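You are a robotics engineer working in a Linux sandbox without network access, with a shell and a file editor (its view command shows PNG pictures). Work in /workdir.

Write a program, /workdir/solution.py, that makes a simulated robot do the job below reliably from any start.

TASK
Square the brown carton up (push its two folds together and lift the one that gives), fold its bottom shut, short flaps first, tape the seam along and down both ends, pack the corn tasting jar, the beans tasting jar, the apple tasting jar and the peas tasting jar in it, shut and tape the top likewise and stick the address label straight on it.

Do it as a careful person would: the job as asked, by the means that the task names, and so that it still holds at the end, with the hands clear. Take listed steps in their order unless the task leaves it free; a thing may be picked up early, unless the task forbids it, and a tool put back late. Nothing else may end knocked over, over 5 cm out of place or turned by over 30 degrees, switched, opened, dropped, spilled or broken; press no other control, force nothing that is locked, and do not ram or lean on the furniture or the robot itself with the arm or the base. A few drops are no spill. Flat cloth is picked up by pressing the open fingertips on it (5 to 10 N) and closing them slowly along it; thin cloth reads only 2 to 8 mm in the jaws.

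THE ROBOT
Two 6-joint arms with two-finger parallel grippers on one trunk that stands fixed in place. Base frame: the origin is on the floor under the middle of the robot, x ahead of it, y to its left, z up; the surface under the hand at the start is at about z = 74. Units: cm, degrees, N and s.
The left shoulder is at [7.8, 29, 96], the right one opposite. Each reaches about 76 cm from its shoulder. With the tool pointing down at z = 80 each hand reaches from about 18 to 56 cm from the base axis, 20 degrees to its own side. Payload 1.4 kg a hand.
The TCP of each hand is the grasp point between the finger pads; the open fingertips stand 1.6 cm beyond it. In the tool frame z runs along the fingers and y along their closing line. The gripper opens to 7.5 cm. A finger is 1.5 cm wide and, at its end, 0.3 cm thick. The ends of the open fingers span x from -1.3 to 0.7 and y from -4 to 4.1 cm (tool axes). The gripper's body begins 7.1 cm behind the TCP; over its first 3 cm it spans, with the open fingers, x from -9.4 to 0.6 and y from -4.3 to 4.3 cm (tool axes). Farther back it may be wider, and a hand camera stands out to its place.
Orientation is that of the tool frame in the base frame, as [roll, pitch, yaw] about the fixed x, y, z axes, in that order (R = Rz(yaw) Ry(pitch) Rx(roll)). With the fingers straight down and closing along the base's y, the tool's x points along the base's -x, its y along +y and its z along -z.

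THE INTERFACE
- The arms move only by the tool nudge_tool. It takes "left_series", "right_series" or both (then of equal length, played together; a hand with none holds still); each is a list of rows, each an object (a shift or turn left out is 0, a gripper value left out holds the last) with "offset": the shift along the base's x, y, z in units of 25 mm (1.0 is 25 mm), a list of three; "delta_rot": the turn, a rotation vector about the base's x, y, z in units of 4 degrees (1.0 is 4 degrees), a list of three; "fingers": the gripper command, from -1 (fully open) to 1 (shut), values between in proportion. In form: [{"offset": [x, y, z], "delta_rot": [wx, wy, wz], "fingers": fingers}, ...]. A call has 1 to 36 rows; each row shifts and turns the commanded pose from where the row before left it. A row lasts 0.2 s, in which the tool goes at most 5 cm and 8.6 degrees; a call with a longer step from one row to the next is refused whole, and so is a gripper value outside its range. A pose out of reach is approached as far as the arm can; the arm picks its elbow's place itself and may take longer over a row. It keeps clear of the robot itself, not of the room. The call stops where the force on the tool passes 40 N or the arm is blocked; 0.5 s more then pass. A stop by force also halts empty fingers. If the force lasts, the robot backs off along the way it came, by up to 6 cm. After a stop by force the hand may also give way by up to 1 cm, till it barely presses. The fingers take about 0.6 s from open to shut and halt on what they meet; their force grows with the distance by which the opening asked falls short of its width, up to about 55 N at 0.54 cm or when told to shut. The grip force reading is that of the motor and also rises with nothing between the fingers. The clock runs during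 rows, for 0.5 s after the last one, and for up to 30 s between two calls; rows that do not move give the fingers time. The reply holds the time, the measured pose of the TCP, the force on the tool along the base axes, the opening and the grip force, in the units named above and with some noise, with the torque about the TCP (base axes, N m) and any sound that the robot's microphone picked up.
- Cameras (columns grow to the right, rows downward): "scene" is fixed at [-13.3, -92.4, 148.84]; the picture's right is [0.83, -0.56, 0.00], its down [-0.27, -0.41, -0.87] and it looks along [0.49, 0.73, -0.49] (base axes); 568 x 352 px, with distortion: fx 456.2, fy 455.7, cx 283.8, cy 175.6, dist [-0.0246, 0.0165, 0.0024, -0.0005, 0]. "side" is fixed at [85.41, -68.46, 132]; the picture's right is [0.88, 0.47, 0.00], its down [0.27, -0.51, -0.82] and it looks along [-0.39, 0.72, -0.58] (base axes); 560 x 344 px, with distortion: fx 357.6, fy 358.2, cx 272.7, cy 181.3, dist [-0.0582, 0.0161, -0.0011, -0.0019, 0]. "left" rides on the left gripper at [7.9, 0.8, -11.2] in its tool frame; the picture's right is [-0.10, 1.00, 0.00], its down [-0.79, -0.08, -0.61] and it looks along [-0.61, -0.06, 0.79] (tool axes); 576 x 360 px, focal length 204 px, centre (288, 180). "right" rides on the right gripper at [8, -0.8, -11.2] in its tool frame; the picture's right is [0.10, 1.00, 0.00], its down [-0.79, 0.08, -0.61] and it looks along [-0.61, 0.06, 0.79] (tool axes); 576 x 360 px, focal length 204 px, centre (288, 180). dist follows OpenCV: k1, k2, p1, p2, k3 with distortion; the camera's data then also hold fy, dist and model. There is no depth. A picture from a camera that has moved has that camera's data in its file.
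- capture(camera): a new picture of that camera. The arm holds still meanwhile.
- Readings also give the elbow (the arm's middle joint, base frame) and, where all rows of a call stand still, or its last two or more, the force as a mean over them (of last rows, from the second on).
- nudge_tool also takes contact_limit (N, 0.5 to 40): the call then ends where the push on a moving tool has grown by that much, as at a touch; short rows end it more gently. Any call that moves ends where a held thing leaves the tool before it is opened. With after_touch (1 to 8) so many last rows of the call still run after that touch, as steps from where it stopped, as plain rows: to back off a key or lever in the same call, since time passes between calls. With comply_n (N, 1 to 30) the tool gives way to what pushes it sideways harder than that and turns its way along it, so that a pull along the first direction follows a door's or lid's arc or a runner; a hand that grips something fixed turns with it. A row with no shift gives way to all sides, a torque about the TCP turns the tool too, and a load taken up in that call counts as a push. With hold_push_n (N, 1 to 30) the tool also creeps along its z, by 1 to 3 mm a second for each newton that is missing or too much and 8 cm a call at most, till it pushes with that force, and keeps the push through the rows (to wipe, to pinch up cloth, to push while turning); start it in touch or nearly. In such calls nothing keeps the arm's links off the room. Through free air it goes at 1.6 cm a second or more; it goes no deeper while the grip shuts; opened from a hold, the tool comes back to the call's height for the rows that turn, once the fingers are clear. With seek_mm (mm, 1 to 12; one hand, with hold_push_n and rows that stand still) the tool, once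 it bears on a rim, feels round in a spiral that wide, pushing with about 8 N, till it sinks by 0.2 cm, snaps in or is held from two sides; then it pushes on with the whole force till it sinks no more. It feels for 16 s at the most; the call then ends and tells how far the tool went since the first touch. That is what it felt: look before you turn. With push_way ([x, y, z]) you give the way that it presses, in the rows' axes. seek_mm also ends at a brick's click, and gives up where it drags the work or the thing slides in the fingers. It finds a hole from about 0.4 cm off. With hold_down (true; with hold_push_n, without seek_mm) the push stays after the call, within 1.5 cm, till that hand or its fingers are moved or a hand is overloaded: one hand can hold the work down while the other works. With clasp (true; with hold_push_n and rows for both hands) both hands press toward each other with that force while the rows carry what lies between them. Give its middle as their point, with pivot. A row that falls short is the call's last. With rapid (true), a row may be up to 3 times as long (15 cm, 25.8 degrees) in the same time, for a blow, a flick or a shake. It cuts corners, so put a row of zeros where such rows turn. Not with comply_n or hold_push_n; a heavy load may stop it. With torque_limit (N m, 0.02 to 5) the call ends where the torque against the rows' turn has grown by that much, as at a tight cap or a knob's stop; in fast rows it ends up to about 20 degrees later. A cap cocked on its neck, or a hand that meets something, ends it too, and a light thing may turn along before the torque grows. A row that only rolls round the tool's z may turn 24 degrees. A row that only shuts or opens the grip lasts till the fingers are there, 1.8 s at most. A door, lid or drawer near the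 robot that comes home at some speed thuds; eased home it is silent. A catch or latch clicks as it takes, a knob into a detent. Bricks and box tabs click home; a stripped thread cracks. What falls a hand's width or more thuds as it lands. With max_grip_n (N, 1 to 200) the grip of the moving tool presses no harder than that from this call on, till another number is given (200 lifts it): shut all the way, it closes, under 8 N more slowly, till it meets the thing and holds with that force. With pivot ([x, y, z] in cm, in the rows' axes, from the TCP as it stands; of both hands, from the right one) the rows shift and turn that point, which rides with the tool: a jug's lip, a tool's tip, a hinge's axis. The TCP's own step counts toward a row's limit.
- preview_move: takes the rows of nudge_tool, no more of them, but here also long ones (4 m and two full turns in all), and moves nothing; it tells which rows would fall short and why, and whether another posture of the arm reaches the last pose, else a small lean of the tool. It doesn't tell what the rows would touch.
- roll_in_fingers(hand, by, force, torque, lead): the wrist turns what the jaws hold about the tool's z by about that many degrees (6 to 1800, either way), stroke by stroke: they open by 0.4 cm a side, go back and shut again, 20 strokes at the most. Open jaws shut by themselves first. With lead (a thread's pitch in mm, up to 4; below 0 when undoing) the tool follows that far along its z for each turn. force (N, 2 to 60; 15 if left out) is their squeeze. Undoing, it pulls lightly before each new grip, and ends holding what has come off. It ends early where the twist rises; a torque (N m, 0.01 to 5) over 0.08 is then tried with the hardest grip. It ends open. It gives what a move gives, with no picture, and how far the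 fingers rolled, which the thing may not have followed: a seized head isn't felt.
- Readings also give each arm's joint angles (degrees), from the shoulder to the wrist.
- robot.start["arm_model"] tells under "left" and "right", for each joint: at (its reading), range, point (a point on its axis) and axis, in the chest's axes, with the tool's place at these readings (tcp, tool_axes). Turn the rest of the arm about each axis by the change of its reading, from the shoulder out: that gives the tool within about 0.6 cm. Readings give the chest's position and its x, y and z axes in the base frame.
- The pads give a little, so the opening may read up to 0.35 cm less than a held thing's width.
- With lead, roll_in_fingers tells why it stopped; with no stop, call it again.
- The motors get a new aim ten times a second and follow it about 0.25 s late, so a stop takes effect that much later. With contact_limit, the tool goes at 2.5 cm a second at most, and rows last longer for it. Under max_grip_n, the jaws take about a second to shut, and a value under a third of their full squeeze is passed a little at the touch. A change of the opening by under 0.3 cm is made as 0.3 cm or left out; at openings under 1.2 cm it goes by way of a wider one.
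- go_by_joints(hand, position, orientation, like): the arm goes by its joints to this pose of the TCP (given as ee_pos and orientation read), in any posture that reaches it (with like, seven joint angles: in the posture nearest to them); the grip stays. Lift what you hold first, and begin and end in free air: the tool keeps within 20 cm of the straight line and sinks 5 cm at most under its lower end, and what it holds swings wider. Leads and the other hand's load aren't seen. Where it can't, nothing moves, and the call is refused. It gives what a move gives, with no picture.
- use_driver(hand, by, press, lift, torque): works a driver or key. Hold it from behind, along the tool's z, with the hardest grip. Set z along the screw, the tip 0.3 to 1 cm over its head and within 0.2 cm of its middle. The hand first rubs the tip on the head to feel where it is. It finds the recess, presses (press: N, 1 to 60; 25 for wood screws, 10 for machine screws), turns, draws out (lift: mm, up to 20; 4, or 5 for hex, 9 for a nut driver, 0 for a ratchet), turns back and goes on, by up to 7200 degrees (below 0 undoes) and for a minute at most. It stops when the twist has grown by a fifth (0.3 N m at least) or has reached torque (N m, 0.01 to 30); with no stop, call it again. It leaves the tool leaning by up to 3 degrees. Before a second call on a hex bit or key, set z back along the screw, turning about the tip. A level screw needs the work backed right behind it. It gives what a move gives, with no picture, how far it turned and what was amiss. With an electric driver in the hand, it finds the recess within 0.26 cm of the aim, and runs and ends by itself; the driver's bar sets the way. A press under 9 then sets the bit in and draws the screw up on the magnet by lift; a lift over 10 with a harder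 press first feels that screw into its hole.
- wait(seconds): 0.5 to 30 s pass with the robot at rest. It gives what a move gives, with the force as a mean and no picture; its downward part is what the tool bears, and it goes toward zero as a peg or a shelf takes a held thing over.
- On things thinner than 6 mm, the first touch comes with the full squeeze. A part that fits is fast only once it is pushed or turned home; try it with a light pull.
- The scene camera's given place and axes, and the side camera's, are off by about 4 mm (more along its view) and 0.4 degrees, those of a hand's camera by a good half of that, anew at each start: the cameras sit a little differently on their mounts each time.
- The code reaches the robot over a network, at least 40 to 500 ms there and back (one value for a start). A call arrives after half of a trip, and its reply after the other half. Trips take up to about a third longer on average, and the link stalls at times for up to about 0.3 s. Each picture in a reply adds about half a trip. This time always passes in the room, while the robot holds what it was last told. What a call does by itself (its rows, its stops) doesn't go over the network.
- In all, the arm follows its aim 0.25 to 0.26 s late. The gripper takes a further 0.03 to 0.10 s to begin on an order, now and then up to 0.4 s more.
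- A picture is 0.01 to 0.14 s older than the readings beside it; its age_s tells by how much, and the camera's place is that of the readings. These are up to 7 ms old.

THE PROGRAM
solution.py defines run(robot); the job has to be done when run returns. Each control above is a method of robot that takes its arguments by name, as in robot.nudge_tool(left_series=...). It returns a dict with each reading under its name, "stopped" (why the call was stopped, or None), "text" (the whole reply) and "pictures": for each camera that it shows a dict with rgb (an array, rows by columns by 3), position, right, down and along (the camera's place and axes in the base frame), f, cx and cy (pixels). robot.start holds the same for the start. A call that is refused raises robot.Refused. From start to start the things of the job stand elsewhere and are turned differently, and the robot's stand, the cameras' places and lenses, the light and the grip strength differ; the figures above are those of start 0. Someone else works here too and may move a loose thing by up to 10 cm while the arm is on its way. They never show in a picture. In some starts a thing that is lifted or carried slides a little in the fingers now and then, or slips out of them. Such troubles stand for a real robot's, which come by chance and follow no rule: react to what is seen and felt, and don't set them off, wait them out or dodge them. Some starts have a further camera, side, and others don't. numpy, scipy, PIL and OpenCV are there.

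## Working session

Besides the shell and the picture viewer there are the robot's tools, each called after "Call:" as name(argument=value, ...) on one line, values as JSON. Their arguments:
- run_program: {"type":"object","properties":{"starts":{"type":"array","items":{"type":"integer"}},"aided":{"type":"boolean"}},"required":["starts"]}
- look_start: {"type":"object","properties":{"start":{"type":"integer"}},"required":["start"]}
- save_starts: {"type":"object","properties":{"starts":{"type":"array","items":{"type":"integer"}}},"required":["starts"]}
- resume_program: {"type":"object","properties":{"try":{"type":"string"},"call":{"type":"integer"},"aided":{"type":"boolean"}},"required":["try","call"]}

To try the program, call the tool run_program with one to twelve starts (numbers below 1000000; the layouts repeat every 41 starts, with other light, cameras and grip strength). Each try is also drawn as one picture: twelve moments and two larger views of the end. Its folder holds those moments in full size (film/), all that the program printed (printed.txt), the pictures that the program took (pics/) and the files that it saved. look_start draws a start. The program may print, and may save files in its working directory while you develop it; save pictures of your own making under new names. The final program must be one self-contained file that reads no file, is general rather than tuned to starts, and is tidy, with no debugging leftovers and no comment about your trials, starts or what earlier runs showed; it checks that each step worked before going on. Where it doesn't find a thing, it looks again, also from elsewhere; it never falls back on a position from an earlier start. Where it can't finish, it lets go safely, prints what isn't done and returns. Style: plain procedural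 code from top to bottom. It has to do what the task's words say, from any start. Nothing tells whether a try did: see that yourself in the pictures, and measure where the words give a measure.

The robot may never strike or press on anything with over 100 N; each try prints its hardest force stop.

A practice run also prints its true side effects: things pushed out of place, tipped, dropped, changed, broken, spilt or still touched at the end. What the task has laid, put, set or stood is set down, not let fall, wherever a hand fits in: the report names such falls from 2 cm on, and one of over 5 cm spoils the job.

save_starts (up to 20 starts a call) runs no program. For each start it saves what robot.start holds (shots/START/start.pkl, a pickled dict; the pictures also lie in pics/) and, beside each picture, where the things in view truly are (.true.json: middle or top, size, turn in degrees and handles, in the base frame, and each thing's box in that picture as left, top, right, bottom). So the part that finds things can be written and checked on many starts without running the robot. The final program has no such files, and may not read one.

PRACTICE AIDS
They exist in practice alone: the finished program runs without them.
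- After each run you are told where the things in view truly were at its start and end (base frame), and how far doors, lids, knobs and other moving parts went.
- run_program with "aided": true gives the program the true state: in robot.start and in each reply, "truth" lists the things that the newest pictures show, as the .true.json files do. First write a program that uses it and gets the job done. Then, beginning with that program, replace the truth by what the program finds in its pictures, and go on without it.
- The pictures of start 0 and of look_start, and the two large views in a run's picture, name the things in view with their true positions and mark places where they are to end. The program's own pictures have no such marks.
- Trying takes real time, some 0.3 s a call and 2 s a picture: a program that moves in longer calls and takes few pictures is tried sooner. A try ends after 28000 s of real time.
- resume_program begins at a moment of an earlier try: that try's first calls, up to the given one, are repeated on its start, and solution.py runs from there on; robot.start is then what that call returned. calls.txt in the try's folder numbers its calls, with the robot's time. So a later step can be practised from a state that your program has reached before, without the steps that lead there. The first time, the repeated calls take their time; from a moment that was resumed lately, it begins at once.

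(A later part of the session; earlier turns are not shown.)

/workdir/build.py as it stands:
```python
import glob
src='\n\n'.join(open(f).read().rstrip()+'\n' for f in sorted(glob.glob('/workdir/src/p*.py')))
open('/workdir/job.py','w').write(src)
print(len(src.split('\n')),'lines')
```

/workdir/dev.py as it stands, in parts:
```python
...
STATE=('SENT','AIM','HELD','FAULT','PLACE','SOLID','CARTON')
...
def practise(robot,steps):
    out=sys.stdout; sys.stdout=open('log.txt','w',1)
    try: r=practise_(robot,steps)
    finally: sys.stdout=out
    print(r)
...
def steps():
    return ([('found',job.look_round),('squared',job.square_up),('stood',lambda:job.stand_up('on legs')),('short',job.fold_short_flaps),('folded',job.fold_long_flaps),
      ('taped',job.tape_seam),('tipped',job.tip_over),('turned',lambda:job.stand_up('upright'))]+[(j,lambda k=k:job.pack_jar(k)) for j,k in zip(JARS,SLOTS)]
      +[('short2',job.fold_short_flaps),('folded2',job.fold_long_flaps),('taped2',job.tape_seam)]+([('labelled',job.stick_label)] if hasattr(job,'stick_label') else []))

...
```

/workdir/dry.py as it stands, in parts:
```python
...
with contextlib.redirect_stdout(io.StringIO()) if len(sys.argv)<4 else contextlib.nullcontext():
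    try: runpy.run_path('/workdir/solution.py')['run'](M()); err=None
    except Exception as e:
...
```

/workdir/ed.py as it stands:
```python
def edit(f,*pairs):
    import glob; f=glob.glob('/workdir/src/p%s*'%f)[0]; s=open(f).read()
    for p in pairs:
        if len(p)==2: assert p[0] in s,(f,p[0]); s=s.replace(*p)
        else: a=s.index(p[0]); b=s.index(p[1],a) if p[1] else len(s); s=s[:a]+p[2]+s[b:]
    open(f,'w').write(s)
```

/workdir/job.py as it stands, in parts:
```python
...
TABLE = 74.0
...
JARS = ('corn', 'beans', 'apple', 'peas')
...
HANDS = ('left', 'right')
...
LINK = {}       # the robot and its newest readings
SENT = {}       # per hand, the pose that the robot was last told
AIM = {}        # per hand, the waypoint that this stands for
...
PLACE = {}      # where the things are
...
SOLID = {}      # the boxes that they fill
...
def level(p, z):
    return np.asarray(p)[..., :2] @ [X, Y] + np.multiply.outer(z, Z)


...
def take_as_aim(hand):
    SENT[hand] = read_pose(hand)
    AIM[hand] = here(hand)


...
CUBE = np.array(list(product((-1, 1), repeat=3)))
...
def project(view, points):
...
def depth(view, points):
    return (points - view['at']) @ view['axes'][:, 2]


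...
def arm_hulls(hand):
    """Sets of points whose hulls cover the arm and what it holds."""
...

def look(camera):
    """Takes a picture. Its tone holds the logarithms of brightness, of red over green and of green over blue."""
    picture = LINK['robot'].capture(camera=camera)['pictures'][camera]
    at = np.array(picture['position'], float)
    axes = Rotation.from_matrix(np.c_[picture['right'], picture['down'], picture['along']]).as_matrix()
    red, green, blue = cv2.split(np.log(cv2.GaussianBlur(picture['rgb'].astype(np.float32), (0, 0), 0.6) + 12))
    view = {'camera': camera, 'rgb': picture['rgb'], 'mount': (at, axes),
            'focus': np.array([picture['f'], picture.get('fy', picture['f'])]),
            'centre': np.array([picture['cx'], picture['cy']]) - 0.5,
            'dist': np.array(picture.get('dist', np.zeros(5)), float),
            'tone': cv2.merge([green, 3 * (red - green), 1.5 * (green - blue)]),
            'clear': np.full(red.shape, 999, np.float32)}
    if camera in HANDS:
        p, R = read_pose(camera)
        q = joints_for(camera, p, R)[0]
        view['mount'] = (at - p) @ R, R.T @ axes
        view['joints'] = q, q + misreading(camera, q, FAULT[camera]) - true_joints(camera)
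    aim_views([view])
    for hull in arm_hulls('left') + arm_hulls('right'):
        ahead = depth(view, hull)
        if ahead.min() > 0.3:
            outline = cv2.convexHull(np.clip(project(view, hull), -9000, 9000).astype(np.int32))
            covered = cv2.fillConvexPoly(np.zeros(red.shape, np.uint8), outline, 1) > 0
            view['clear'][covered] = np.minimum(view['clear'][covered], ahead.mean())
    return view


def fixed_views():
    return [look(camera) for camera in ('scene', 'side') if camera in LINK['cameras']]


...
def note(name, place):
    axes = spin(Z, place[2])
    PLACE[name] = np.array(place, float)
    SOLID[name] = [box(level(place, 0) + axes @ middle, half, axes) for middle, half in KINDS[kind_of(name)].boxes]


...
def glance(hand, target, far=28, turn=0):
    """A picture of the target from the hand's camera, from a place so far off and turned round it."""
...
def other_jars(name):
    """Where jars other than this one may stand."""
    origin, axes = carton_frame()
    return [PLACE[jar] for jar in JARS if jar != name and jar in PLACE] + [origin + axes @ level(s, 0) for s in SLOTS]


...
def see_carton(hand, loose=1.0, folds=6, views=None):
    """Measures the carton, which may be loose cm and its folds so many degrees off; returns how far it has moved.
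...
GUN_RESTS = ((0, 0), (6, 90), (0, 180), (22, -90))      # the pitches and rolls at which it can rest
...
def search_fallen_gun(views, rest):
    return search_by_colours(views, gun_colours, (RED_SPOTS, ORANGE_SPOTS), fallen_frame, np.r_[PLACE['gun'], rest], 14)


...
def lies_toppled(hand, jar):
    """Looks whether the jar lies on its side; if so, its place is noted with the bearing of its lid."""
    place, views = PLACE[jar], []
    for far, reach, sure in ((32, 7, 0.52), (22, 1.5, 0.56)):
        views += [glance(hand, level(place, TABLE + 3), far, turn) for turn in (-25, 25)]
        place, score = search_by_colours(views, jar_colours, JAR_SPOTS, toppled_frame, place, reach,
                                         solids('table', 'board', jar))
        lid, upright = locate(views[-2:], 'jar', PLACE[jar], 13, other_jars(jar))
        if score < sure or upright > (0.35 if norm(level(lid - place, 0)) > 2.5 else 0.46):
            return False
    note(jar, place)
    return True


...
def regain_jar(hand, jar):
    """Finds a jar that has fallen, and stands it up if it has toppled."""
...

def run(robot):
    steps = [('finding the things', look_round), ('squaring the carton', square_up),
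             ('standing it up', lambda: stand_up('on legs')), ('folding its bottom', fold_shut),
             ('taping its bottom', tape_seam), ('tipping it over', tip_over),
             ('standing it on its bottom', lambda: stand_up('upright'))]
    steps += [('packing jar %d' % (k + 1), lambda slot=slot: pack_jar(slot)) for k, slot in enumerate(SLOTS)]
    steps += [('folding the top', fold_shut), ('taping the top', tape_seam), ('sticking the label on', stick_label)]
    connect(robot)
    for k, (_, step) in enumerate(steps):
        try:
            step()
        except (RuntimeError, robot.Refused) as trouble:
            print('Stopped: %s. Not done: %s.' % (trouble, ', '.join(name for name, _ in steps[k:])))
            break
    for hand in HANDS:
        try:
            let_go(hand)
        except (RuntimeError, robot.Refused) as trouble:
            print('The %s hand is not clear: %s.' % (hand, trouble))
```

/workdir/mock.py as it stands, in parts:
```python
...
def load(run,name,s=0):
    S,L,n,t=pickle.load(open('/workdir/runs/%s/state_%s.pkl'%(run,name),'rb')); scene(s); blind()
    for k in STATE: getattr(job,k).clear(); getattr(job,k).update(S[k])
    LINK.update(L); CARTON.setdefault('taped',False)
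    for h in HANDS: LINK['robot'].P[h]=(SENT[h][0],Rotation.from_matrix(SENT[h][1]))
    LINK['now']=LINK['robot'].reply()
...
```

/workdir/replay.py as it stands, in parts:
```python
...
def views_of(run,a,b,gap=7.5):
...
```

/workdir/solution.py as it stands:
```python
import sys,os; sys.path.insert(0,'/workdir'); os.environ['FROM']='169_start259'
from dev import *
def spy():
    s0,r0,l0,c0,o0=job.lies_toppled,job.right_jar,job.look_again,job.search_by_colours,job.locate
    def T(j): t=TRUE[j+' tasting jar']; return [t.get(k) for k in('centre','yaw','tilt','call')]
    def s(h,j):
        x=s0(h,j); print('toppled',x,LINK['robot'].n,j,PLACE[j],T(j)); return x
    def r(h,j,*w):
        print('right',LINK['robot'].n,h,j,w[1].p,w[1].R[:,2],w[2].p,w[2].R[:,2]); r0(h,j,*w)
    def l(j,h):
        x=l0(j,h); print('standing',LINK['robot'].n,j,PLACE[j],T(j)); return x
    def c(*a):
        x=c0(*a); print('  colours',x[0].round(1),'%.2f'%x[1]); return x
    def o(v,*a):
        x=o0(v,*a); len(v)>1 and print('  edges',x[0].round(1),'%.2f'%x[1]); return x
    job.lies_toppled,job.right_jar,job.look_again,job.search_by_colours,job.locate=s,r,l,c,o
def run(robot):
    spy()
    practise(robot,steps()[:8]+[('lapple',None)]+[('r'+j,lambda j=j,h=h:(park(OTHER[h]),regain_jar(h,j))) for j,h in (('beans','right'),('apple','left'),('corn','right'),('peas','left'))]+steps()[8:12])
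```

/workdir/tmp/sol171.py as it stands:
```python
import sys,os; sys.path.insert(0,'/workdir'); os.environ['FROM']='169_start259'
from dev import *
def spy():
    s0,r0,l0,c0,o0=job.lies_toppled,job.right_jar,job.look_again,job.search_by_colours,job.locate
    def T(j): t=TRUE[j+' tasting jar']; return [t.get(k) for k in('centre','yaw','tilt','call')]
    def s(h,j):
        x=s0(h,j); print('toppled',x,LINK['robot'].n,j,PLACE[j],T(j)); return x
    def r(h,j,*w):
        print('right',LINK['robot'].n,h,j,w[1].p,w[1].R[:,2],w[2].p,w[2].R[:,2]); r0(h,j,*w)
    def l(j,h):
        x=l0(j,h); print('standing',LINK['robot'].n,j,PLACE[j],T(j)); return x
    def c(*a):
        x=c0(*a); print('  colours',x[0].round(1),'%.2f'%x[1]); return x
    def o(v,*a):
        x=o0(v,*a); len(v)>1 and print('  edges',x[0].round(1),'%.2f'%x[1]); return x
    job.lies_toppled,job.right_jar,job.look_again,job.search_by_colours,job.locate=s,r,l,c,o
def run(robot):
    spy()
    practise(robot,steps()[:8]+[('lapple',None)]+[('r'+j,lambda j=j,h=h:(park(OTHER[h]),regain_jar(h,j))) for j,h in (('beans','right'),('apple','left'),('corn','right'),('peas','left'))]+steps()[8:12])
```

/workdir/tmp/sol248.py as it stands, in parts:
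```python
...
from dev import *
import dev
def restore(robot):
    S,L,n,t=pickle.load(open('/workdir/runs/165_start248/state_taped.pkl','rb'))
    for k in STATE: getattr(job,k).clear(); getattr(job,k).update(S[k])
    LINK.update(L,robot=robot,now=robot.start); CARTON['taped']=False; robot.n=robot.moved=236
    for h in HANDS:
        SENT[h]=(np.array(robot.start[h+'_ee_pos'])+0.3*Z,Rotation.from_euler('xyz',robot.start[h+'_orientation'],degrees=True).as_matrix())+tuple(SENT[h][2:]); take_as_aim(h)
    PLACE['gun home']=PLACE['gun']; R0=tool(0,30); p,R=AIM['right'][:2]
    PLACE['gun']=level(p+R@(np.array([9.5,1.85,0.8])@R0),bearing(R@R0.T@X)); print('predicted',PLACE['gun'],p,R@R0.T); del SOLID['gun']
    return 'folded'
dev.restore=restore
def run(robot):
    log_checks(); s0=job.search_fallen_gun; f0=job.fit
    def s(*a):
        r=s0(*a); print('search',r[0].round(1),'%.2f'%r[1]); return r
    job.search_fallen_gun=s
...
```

```bash
cd /workdir && python3 - <<'E'
from ed import edit
edit('2',('''    for hull in arm_hulls('left') + arm_hulls('right'):''','''    return view

''','''    cover(view, arm_hulls('left') + arm_hulls('right'))
'''),
('''def look(camera):''','''def cover(view, hulls):
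    """Notes how far the view is clear where these hulls lie in it."""
    for hull in hulls:
        ahead = depth(view, hull)
        if ahead.min() > 0.3:
            outline = cv2.convexHull(np.clip(project(view, hull), -9000, 9000).astype(np.int32))
            covered = cv2.fillConvexPoly(np.zeros(view['clear'].shape, np.uint8), outline, 1) > 0
            view['clear'][covered] = np.minimum(view['clear'][covered], ahead.mean())


def look(camera):'''))
edit('9',('''        views += [glance(hand, level(place, TABLE + 3), far, turn) for turn in (-25, 25)]
''','''        for turn in (-25, 25):
            views.append(glance(hand, level(place, TABLE + 3), far, turn))
            cover(views[-1], [level(other, 80) + CUBE * (2.6, 2.6, 1.3) for other in other_jars(jar)])
'''))
E
python3 build.py; sed -n '/^def look(/,/^def fixed/p' job.py | tail -8
cat > tmp/u6.py <<'E'
from replay import *
for run,a,b,m in [('166_start248',238,245,(62,-22,-10)),('158_start232',358,364,(45,-50,0)),('158_start232',376,382,(45,-50,-40)),('158_start232',394,400,(45,-50,-30)),('157_start232',338,344,(45,-50,0)),('155_start232',358,364,(52,-38,0))]:
    load('161_start246','found'); LINK.update({k:v for k,v in pickle.load(open(sorted(glob.glob('runs/%s/state_*'%run))[0],'rb'))[1].items()})
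    V=views_of(run,a,b); out=[]; PLACE['gun']=np.array(m,float)
    for rest in GUN_RESTS:
        p,c=search_fallen_gun(V,rest); out.append('%d: %.2f'%(rest[1],c)+(str(p[:3].round()) if c>.3 else ''))
    print(run,len(V),*out,sep=' | ')
E
./py tmp/u6.py; cat runs/166_start248/log.txt | cut -c1-200 | tail -8
python3 - <<'E'
s=open('/workdir/tmp/sol171.py').read()
s=s[:s.index('def run(')]+'''import dev
def restore(robot):
    S,L,n,t=pickle.load(open('/workdir/runs/168_start259/state_turned.pkl','rb'))
    for k in STATE: getattr(job,k).clear(); getattr(job,k).update(S[k])
    LINK.update(L,robot=robot,now=robot.start); robot.n=robot.moved=522
    for h in HANDS:
        SENT[h]=(np.array(robot.start[h+'_ee_pos'])+0.3*Z,Rotation.from_euler('xyz',robot.start[h+'_orientation'],degrees=True).as_matrix()); take_as_aim(h)
    for j in JARS[:3]: del PLACE[j],SOLID[j]
    note('peas',level(AIM['right'].p,0)); print(PLACE['peas'],AIM['right'].p,robot.start['right_grip_width'])
    return 'apple'
dev.restore=restore
def run(robot):
    spy()
    practise(robot,steps()[:11]+[('r',lambda:(see_carton('right',1,6,fixed_views()),regain_jar('right','peas')))]+steps()[11:12])
'''
open('/workdir/solution.py','w').write(s); open('/workdir/tmp/sol173.py','w').write(s)
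E
```

```text
2591 lines
        view['mount'] = (at - p) @ R, R.T @ axes
        view['joints'] = q, q + misreading(camera, q, FAULT[camera]) - true_joints(camera)
    aim_views([view])
    cover(view, arm_hulls('left') + arm_hulls('right'))
    return view


def fixed_views():
166_start248 | 6 | 0: 0.31[ 69. -14. 134.] | 90: 0.33[ 70. -13. 138.] | 180: 0.35[ 72. -12. 133.] | -90: 0.27
158_start232 | 6 | 0: 0.35[ 43. -49. -17.] | 90: 0.28 | 180: 0.45[ 43. -49.   3.] | -90: 0.30
158_start232 | 6 | 0: 0.39[ 45. -49. -72.] | 90: 0.46[ 45. -49. -63.] | 180: 0.43[ 46. -49. -48.] | -90: 0.60[ 45. -49. -63.]
158_start232 | 6 | 0: 0.66[ 43. -51. -37.] | 90: 0.42[ 42. -52. -37.] | 180: 0.49[ 43. -51. -16.] | -90: 0.46[ 42. -52. -35.]
157_start232 | 6 | 0: 0.41[ 46. -49.   4.] | 90: 0.51[ 46. -51.   6.] | 180: 0.40[ 47. -51.  14.] | -90: 0.60[ 46. -51.   5.]
155_start232 | 6 | 0: 0.61[ 57. -33.   6.] | 90: 0.41[ 57. -35.   6.] | 180: 0.42[ 57. -37.   7.] | -90: 0.42[ 56. -35.   5.]
search [  68.6  -14.3 -225.6    0.     0. ] 0.28
search [ 69.9 -13.  137.3   6.   90. ] 0.29
search [ 71.6 -11.8 133.    0.  180. ] 0.32
search [ 68.5 -15.  143.3  22.  -90. ] 0.23
fit n257 [ 71.8 -11.9 134.2   3.2 182.1] 0.34 {'centre': [72.1, -12.1, 76.7], 'yaw': 133.0, 'tilt': 176, 'foot_top_z': [72.7, 80.8], 'handles': [[77.2, -20.1, 76.1]], 'call': 257}
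FAILED taped n257 RuntimeError('the fallen tape gun is not found') tape_seam:2179 regain_gun:2165 find_fallen_gun:2129
== failed n258 t511
end n262 t511 est 44.0 -8.6 y8 s90 90 55 90 55 | true d0.5 -0.1 0.1 r0 0 -1 s89 87 52 87 52
```

Call:
resume_program(try="167_start259", call=522, aided=true)

```text
start 259: the program ran to its end; ended at 982 s after 74 calls; force stops 0; side effects: none; picture: runs/173_start259/film.png
truly, at the start (base frame, cm): brown carton middle [32.4, 1.0, 74.2], turned -92.0 degrees; corn tasting jar middle [22.3, 36.4, 77.9], turned -96.0 degrees; brown carton inside top [28.4, 1.1, 81.1], turned -92.0 degrees; beans tasting jar middle [21.3, 27.4, 77.9], turned -96.0 degrees; apple tasting jar middle [30.9, 35.4, 77.9], turned -96.0 degrees; peas tasting jar middle [29.9, 26.5, 77.9], turned -96.0 degrees; address label middle [45.7, 21.6, 81.5], turned -101.0 degrees; brown carton left bottom flap middle [24.9, 4.0, 74.8], turned to 0.0 degrees (shut 90.0, open 0.0); brown carton front bottom flap middle [24.4, 1.3, 74.2], turned to 0.0 degrees (shut 90.0, open 0.0); brown carton left wall middle [32.5, 3.7, 74.8], turned to 2.0 degrees (shut 90.0, open 0.0); tasting jar board middle [26.1, 31.4, 74.4], turned -96.0 degrees; brown carton back bottom flap middle [23.9, -12.2, 75.0], turned to 0.0 degrees (shut 90.0, open 0.0); brown carton back wall middle [31.9, -12.5, 75.0], turned to 178.0 degrees (shut 90.0, open 0.0); brown carton left top flap middle [40.1, 3.4, 74.8], turned to 0.0 degrees (shut 90.0, open 0.0); brown carton front top flap middle [40.4, 0.7, 74.2], turned to 0.0 degrees (shut 90.0, open 0.0); black hose plug middle [46.6, 38.8, 75.6], turned -31.0 degrees
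truly, at the end (base frame, cm): brown carton middle [46.2, -25.7, 78.7], turned -179.0 degrees; corn tasting jar middle [49.2, -16.2, 77.8], turned 72.0 degrees; brown carton inside top [46.0, -18.8, 74.8], turned -179.0 degrees; beans tasting jar middle [41.8, -16.8, 77.8], turned 105.0 degrees; apple tasting jar middle [49.6, -21.8, 77.8], turned -161.0 degrees; peas tasting jar middle [42.0, -22.0, 77.8], turned -129.0 degrees; address label middle [45.7, 21.6, 81.5], turned -101.0 degrees; brown carton right top flap middle [36.1, -19.0, 86.4], turned to -3.1 degrees (shut 90.0, open 0.0); brown carton back top flap middle [45.8, -11.9, 86.7], turned to 0.5 degrees (shut 90.0, open 0.0); brown carton front top flap middle [46.2, -25.8, 86.7], turned to -0.7 degrees (shut 90.0, open 0.0); brown carton left top flap middle [55.7, -18.6, 86.4], turned to 0.1 degrees (shut 90.0, open 0.0); brown carton right wall middle [36.3, -19.0, 78.7], turned to 89.8 degrees (shut 90.0, open 0.0); brown carton back wall middle [45.8, -11.9, 78.7], turned to 90.2 degrees (shut 90.0, open 0.0); brown carton right bottom flap middle [39.8, -18.9, 74.6], turned to 89.9 degrees (shut 90.0, open 0.0); brown carton left wall middle [55.7, -18.6, 78.7], turned to 89.8 degrees (shut 90.0, open 0.0); brown carton back bottom flap middle [45.9, -15.3, 74.2], turned to 90.2 degrees (shut 90.0, open 0.0)
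truly, parts that move: brown carton left bottom flap turns from 90 (shut) to 0 (open) degrees: 0 at the start, 0 to 102.8 on the way, 89.9 at the end; brown carton front bottom flap turns from 90 (shut) to 0 (open) degrees: 0 at the start, 0 to 90.4 on the way, 90.2 at the end; brown carton left wall turns from 90 (shut) to 0 (open) degrees: 2 at the start, 2 to 135 on the way, 89.8 at the end; brown carton back bottom flap turns from 90 (shut) to 0 (open) degrees: 0 at the start, -22.9 to 90.4 on the way, 90.2 at the end; brown carton back wall turns from 90 (shut) to 0 (open) degrees: 178 at the start, 45 to 178 on the way, 90.2 at the end; brown carton left top flap turns from 90 (shut) to 0 (open) degrees: 0 at the start, 0 to 0.1 on the way, 0.1 at the end; brown carton front top flap turns from 90 (shut) to 0 (open) degrees: 0 at the start, -2.2 to 6 on the way, -0.7 at the end; brown carton back top flap turns from 90 (shut) to 0 (open) degrees: 0 at the start, -1.8 to 4.4 on the way, 0.5 at the end
done
```

```bash
cd /workdir && cat runs/173_start259/log.txt | cut -c1-170
```

```text
[25.32 -1.67  0.  ] [25.32 -1.67 86.69] 0.0
  colours [30.6  1.  19. ] 0.52
  edges [ 12.2 -14.2   0. ] 0.24
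  colours [30.5  1.1 18.9] 0.60
  edges [18.5 -7.1  0. ] 0.27
toppled True 536 peas [30.52  1.06 18.95] [[30.8, 0.9, 76.6], -61.0, 90, 536]
right 537 left peas [30.52  1.06 76.6 ] [-0.44 -0.15 -0.88] [39.  -2.  77.4] [ 0.77 -0.15 -0.62]
  colours [  38.1   -3.2 -239.1] 0.49
  edges [37.9 -2.5  0. ] 0.42
toppled False 551 peas [39. -2.  0.] [[38.6, -2.7, 77.1], 180.0, 0, 551]
standing 554 peas [38.01 -2.23  0.  ] [[38.6, -2.7, 77.1], 180.0, 0, 554]
== r n555 t931
standing 558 peas [38.29 -2.47  0.  ] [[38.6, -2.7, 77.1], 180.0, 0, 558]
  STOP 564 stopped in row 6 (right hand): the held thing left the tool; the commanded pose 
  colours [ 37.9  -2.5 203.4] 0.42
  edges [37.9 -2.6  0. ] 0.46
toppled False 569 peas [38.41 -2.34 -0.14] [[38.2, -2.8, 77.1], -179.0, 0, 569]
standing 572 peas [37.76 -2.38 -0.14] [[38.2, -2.8, 77.1], -179.0, 0, 572]
standing 575 peas [37.72 -2.43 -0.14] [[38.2, -2.8, 77.1], -179.0, 0, 575]
see 0.43 n586 t965 est 45.4 -18.5 y1 s89 1 1 -1 -2 | true d0.7 -0.3 0.0 r0 0 0 s89 0 0 -3 -1
see 0.40 n595 t979 est 45.6 -18.3 y1 s91 2 3 -4 -2 | true d0.4 -0.5 0.0 r0 0 0 s89 0 0 -3 -1
== peas n596 t981
```

```bash
cd /workdir && python3 - <<'E'
from ed import edit
s=open('src/p9_pack.py').read()
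if '(32, 7, 0.52)' in s:
    edit('9',("    for far, reach, sure in ((32, 7, 0.52), (22, 1.5, 0.56)):","    for far, reach in ((32, 7), (22, 1.5)):"),("        if score < sure or upright","        if score < 0.51 or upright"))
E
python3 build.py; cp job.py solution.py; cp job.py tmp/job_174.py; rm -rf tmp/src_174; cp -r src tmp/src_174
python3 - <<'E'
import ast,builtins,re
s=open('/workdir/solution.py').read(); t=ast.parse(s)
top=[n.name for n in t.body if isinstance(n,(ast.FunctionDef,ast.ClassDef))]+[x.id for n in t.body if isinstance(n,ast.Assign) for g in n.targets for x in ast.walk(g) if isinstance(x,ast.Name)]
loads={n.id for n in ast.walk(t) if isinstance(n,ast.Name) and isinstance(n.ctx,ast.Load)}
bound={n.id for n in ast.walk(t) if isinstance(n,ast.Name) and not isinstance(n.ctx,ast.Load)}|{n.arg for n in ast.walk(t) if isinstance(n,ast.arg)}|{n.name for n in ast.walk(t) if isinstance(n,(ast.FunctionDef,ast.ClassDef,ast.ExceptHandler))}|{(a.asname or a.name) for n in ast.walk(t) if isinstance(n,(ast.Import,ast.ImportFrom)) for a in n.names}
print('unused',[n for n in top if n not in loads],'twice',{n for n in top if top.count(n)>1},'unbound',loads-bound-set(dir(builtins)))
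print('longest line',max(map(len,s.split('\n'))),re.findall(r'.*(?:open\(|truth|pickle|print\(|imwrite).*',s))
E
sed -n '/^def toppled_frame/,/^def slot_ways/p' solution.py; cat src/pb_run.py; timeout 200 ./py tmp/t11.py 99 3 2>&1 | tail -4
```

```text
2591 lines
unused [] twice set() unbound set()
longest line 130 ["            print('Stopped: %s. Not done: %s.' % (trouble, ', '.join(name for name, _ in steps[k:])))", "            print('The %s hand is not clear: %s.' % (hand, trouble))"]
def toppled_frame(place):
    """The middle and axes of a jar on its side; its lid points along x."""
    on_board = distance(level(place, 74.4), SOLID['board']) < 0
    return level(place, 76.6 + 0.8 * on_board), spin(Z, place[..., 2])


def jar_colours(red, yellow):
    return yellow > 0.4, np.minimum(red, yellow) < -0.25


def lies_toppled(hand, jar):
    """Looks whether the jar lies on its side; if so, its place is noted with the bearing of its lid."""
    place, views = PLACE[jar], []
    for far, reach in ((32, 7), (22, 1.5)):
        for turn in (-25, 25):
            views.append(glance(hand, level(place, TABLE + 3), far, turn))
            cover(views[-1], [level(other, 80) + CUBE * (2.6, 2.6, 1.3) for other in other_jars(jar)])
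        place, score = search_by_colours(views, jar_colours, JAR_SPOTS, toppled_frame, place, reach,
                                         solids('table', 'board', jar))
        lid, upright = locate(views[-2:], 'jar', PLACE[jar], 13, other_jars(jar))
        if score < 0.51 or upright > (0.35 if norm(level(lid - place, 0)) > 2.5 else 0.46):
            return False
    note(jar, place)
    return True


def righting_plan(hand, jar):
    """The worth of the hand's best way to stand a toppled jar up, or to lay it where it can do so, and that way."""
    def plan(grip, spot, turn):
        flip, lean, pitch = grip
        at = way(footing(PLACE[jar]) + 77.4 * Z, tool(lid + flip, lean), WIDE)
        down = way(footing(spot) + (77.4 + pitch / 100) * Z, spin(Z, turn) @ spin(heading(lid - 90), pitch) @ at.R, 0)
        onward = at if pitch else way(down.p, tool(lid + turn + 180, 42), WIDE)
        return [shifted(at, 2 * Z - 7 * at.R[:, 2]), at, down, shifted(down, 2 * Z - 6 * down.R[:, 2], WIDE), onward]

    def cost(grip, spot, turn):
        flip, _, pitch = grip
        return (abs(turn) + abs(wrap(lid + flip - bearing(PLACE[jar] - SHOULDER[hand])))) / 900 + (not pitch)

    lid = PLACE[jar][2]
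    grips = [*product([180], (42, 48, 54), [80]), *product([0], (-28, -34), [80]), *product((0, 180), (-20, 0, 20), [0])]
    best, least = choose(hand, plan, product(grips, free_spots(jar, 12), range(-150, 181, 30)), solids('table', jar), cost,
                         near=[SOLID['table']], other=[way_at(OTHER[hand], PARK[OTHER[hand]], WIDE)])
    ways = plan(*best)[:4]
    return min(least, 1.5) - cost(*best) - 9 * (route(hand, ways[0], solids()) is None), hand, ways


def right_jar(hand, jar, above, at, down, clear):
    """Takes a toppled jar along these waypoints to stand it up, or to lay it ready for that."""
    park(OTHER[hand])
    travel(hand, above)
    if gets_to(hand, at, 0.7) and 4.3 < set_jaws(hand, 0, 5, max_grip_n=200) < 5.7:
        hold(hand, at, 1.5, at.p, [at.p], 3.2)
        del SOLID[jar]
        go(hand, shifted(at, 3 * Z, 0), step=1)
        travel(hand, shifted(down, 3 * Z), step=3)
        set_jar_down(hand, down, WIDE)
        note(jar, level(down.p, 0))
        go(hand, clear, step=1.3)
    else:
        release(hand, above)


def regain_jar(hand, jar):
    """Finds a jar that has fallen, and stands it up if it has toppled."""
    for _ in range(5):
        if not lies_toppled(hand, jar):
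            break
        park(hand)
        _, hand, ways = max(righting_plan(hand, jar) for hand in HANDS)
        try:
            right_jar(hand, jar, *ways)
        except Slip:
            note(jar, dropped())
    else:
        need(False, 'the %s jar cannot be stood up again' % jar)
    glance(hand, level(PLACE[jar], TABLE + 4))
    look_again(jar, hand)


def slot_ways(slot):
# ---------------------------------------------------------------- the job

def fold_shut():
    fold_short_flaps()
    fold_long_flaps()


def let_go(hand):
    """Stops pushing, sets down what the hand holds, and takes the hand clear."""
    go(hand, shifted(AIM[hand]), step=0.5)
    if hand in HELD:
        home = shifted(HELD[hand]['home'], gap=0)
        travel(hand, shifted(home, 3 * Z), step=2)
        go(hand, home, step=0.4)
        del HELD[hand]
    set_jaws(hand, min(WIDE, reading(hand, 'grip_width') + 1.5))
    park(hand)


def run(robot):
    steps = [('finding the things', look_round), ('squaring the carton', square_up),
             ('standing it up', lambda: stand_up('on legs')), ('folding its bottom', fold_shut),
             ('taping its bottom', tape_seam), ('tipping it over', tip_over),
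             ('standing it on its bottom', lambda: stand_up('upright'))]
    steps += [('packing jar %d' % (k + 1), lambda slot=slot: pack_jar(slot)) for k, slot in enumerate(SLOTS)]
    steps += [('folding the top', fold_shut), ('taping the top', tape_seam), ('sticking the label on', stick_label)]
    connect(robot)
    for k, (_, step) in enumerate(steps):
        try:
            step()
        except (RuntimeError, robot.Refused) as trouble:
            print('Stopped: %s. Not done: %s.' % (trouble, ', '.join(name for name, _ in steps[k:])))
            break
    for hand in HANDS:
        try:
            let_go(hand)
        except (RuntimeError, robot.Refused) as trouble:
            print('The %s hand is not clear: %s.' % (hand, trouble))
3 37s
```

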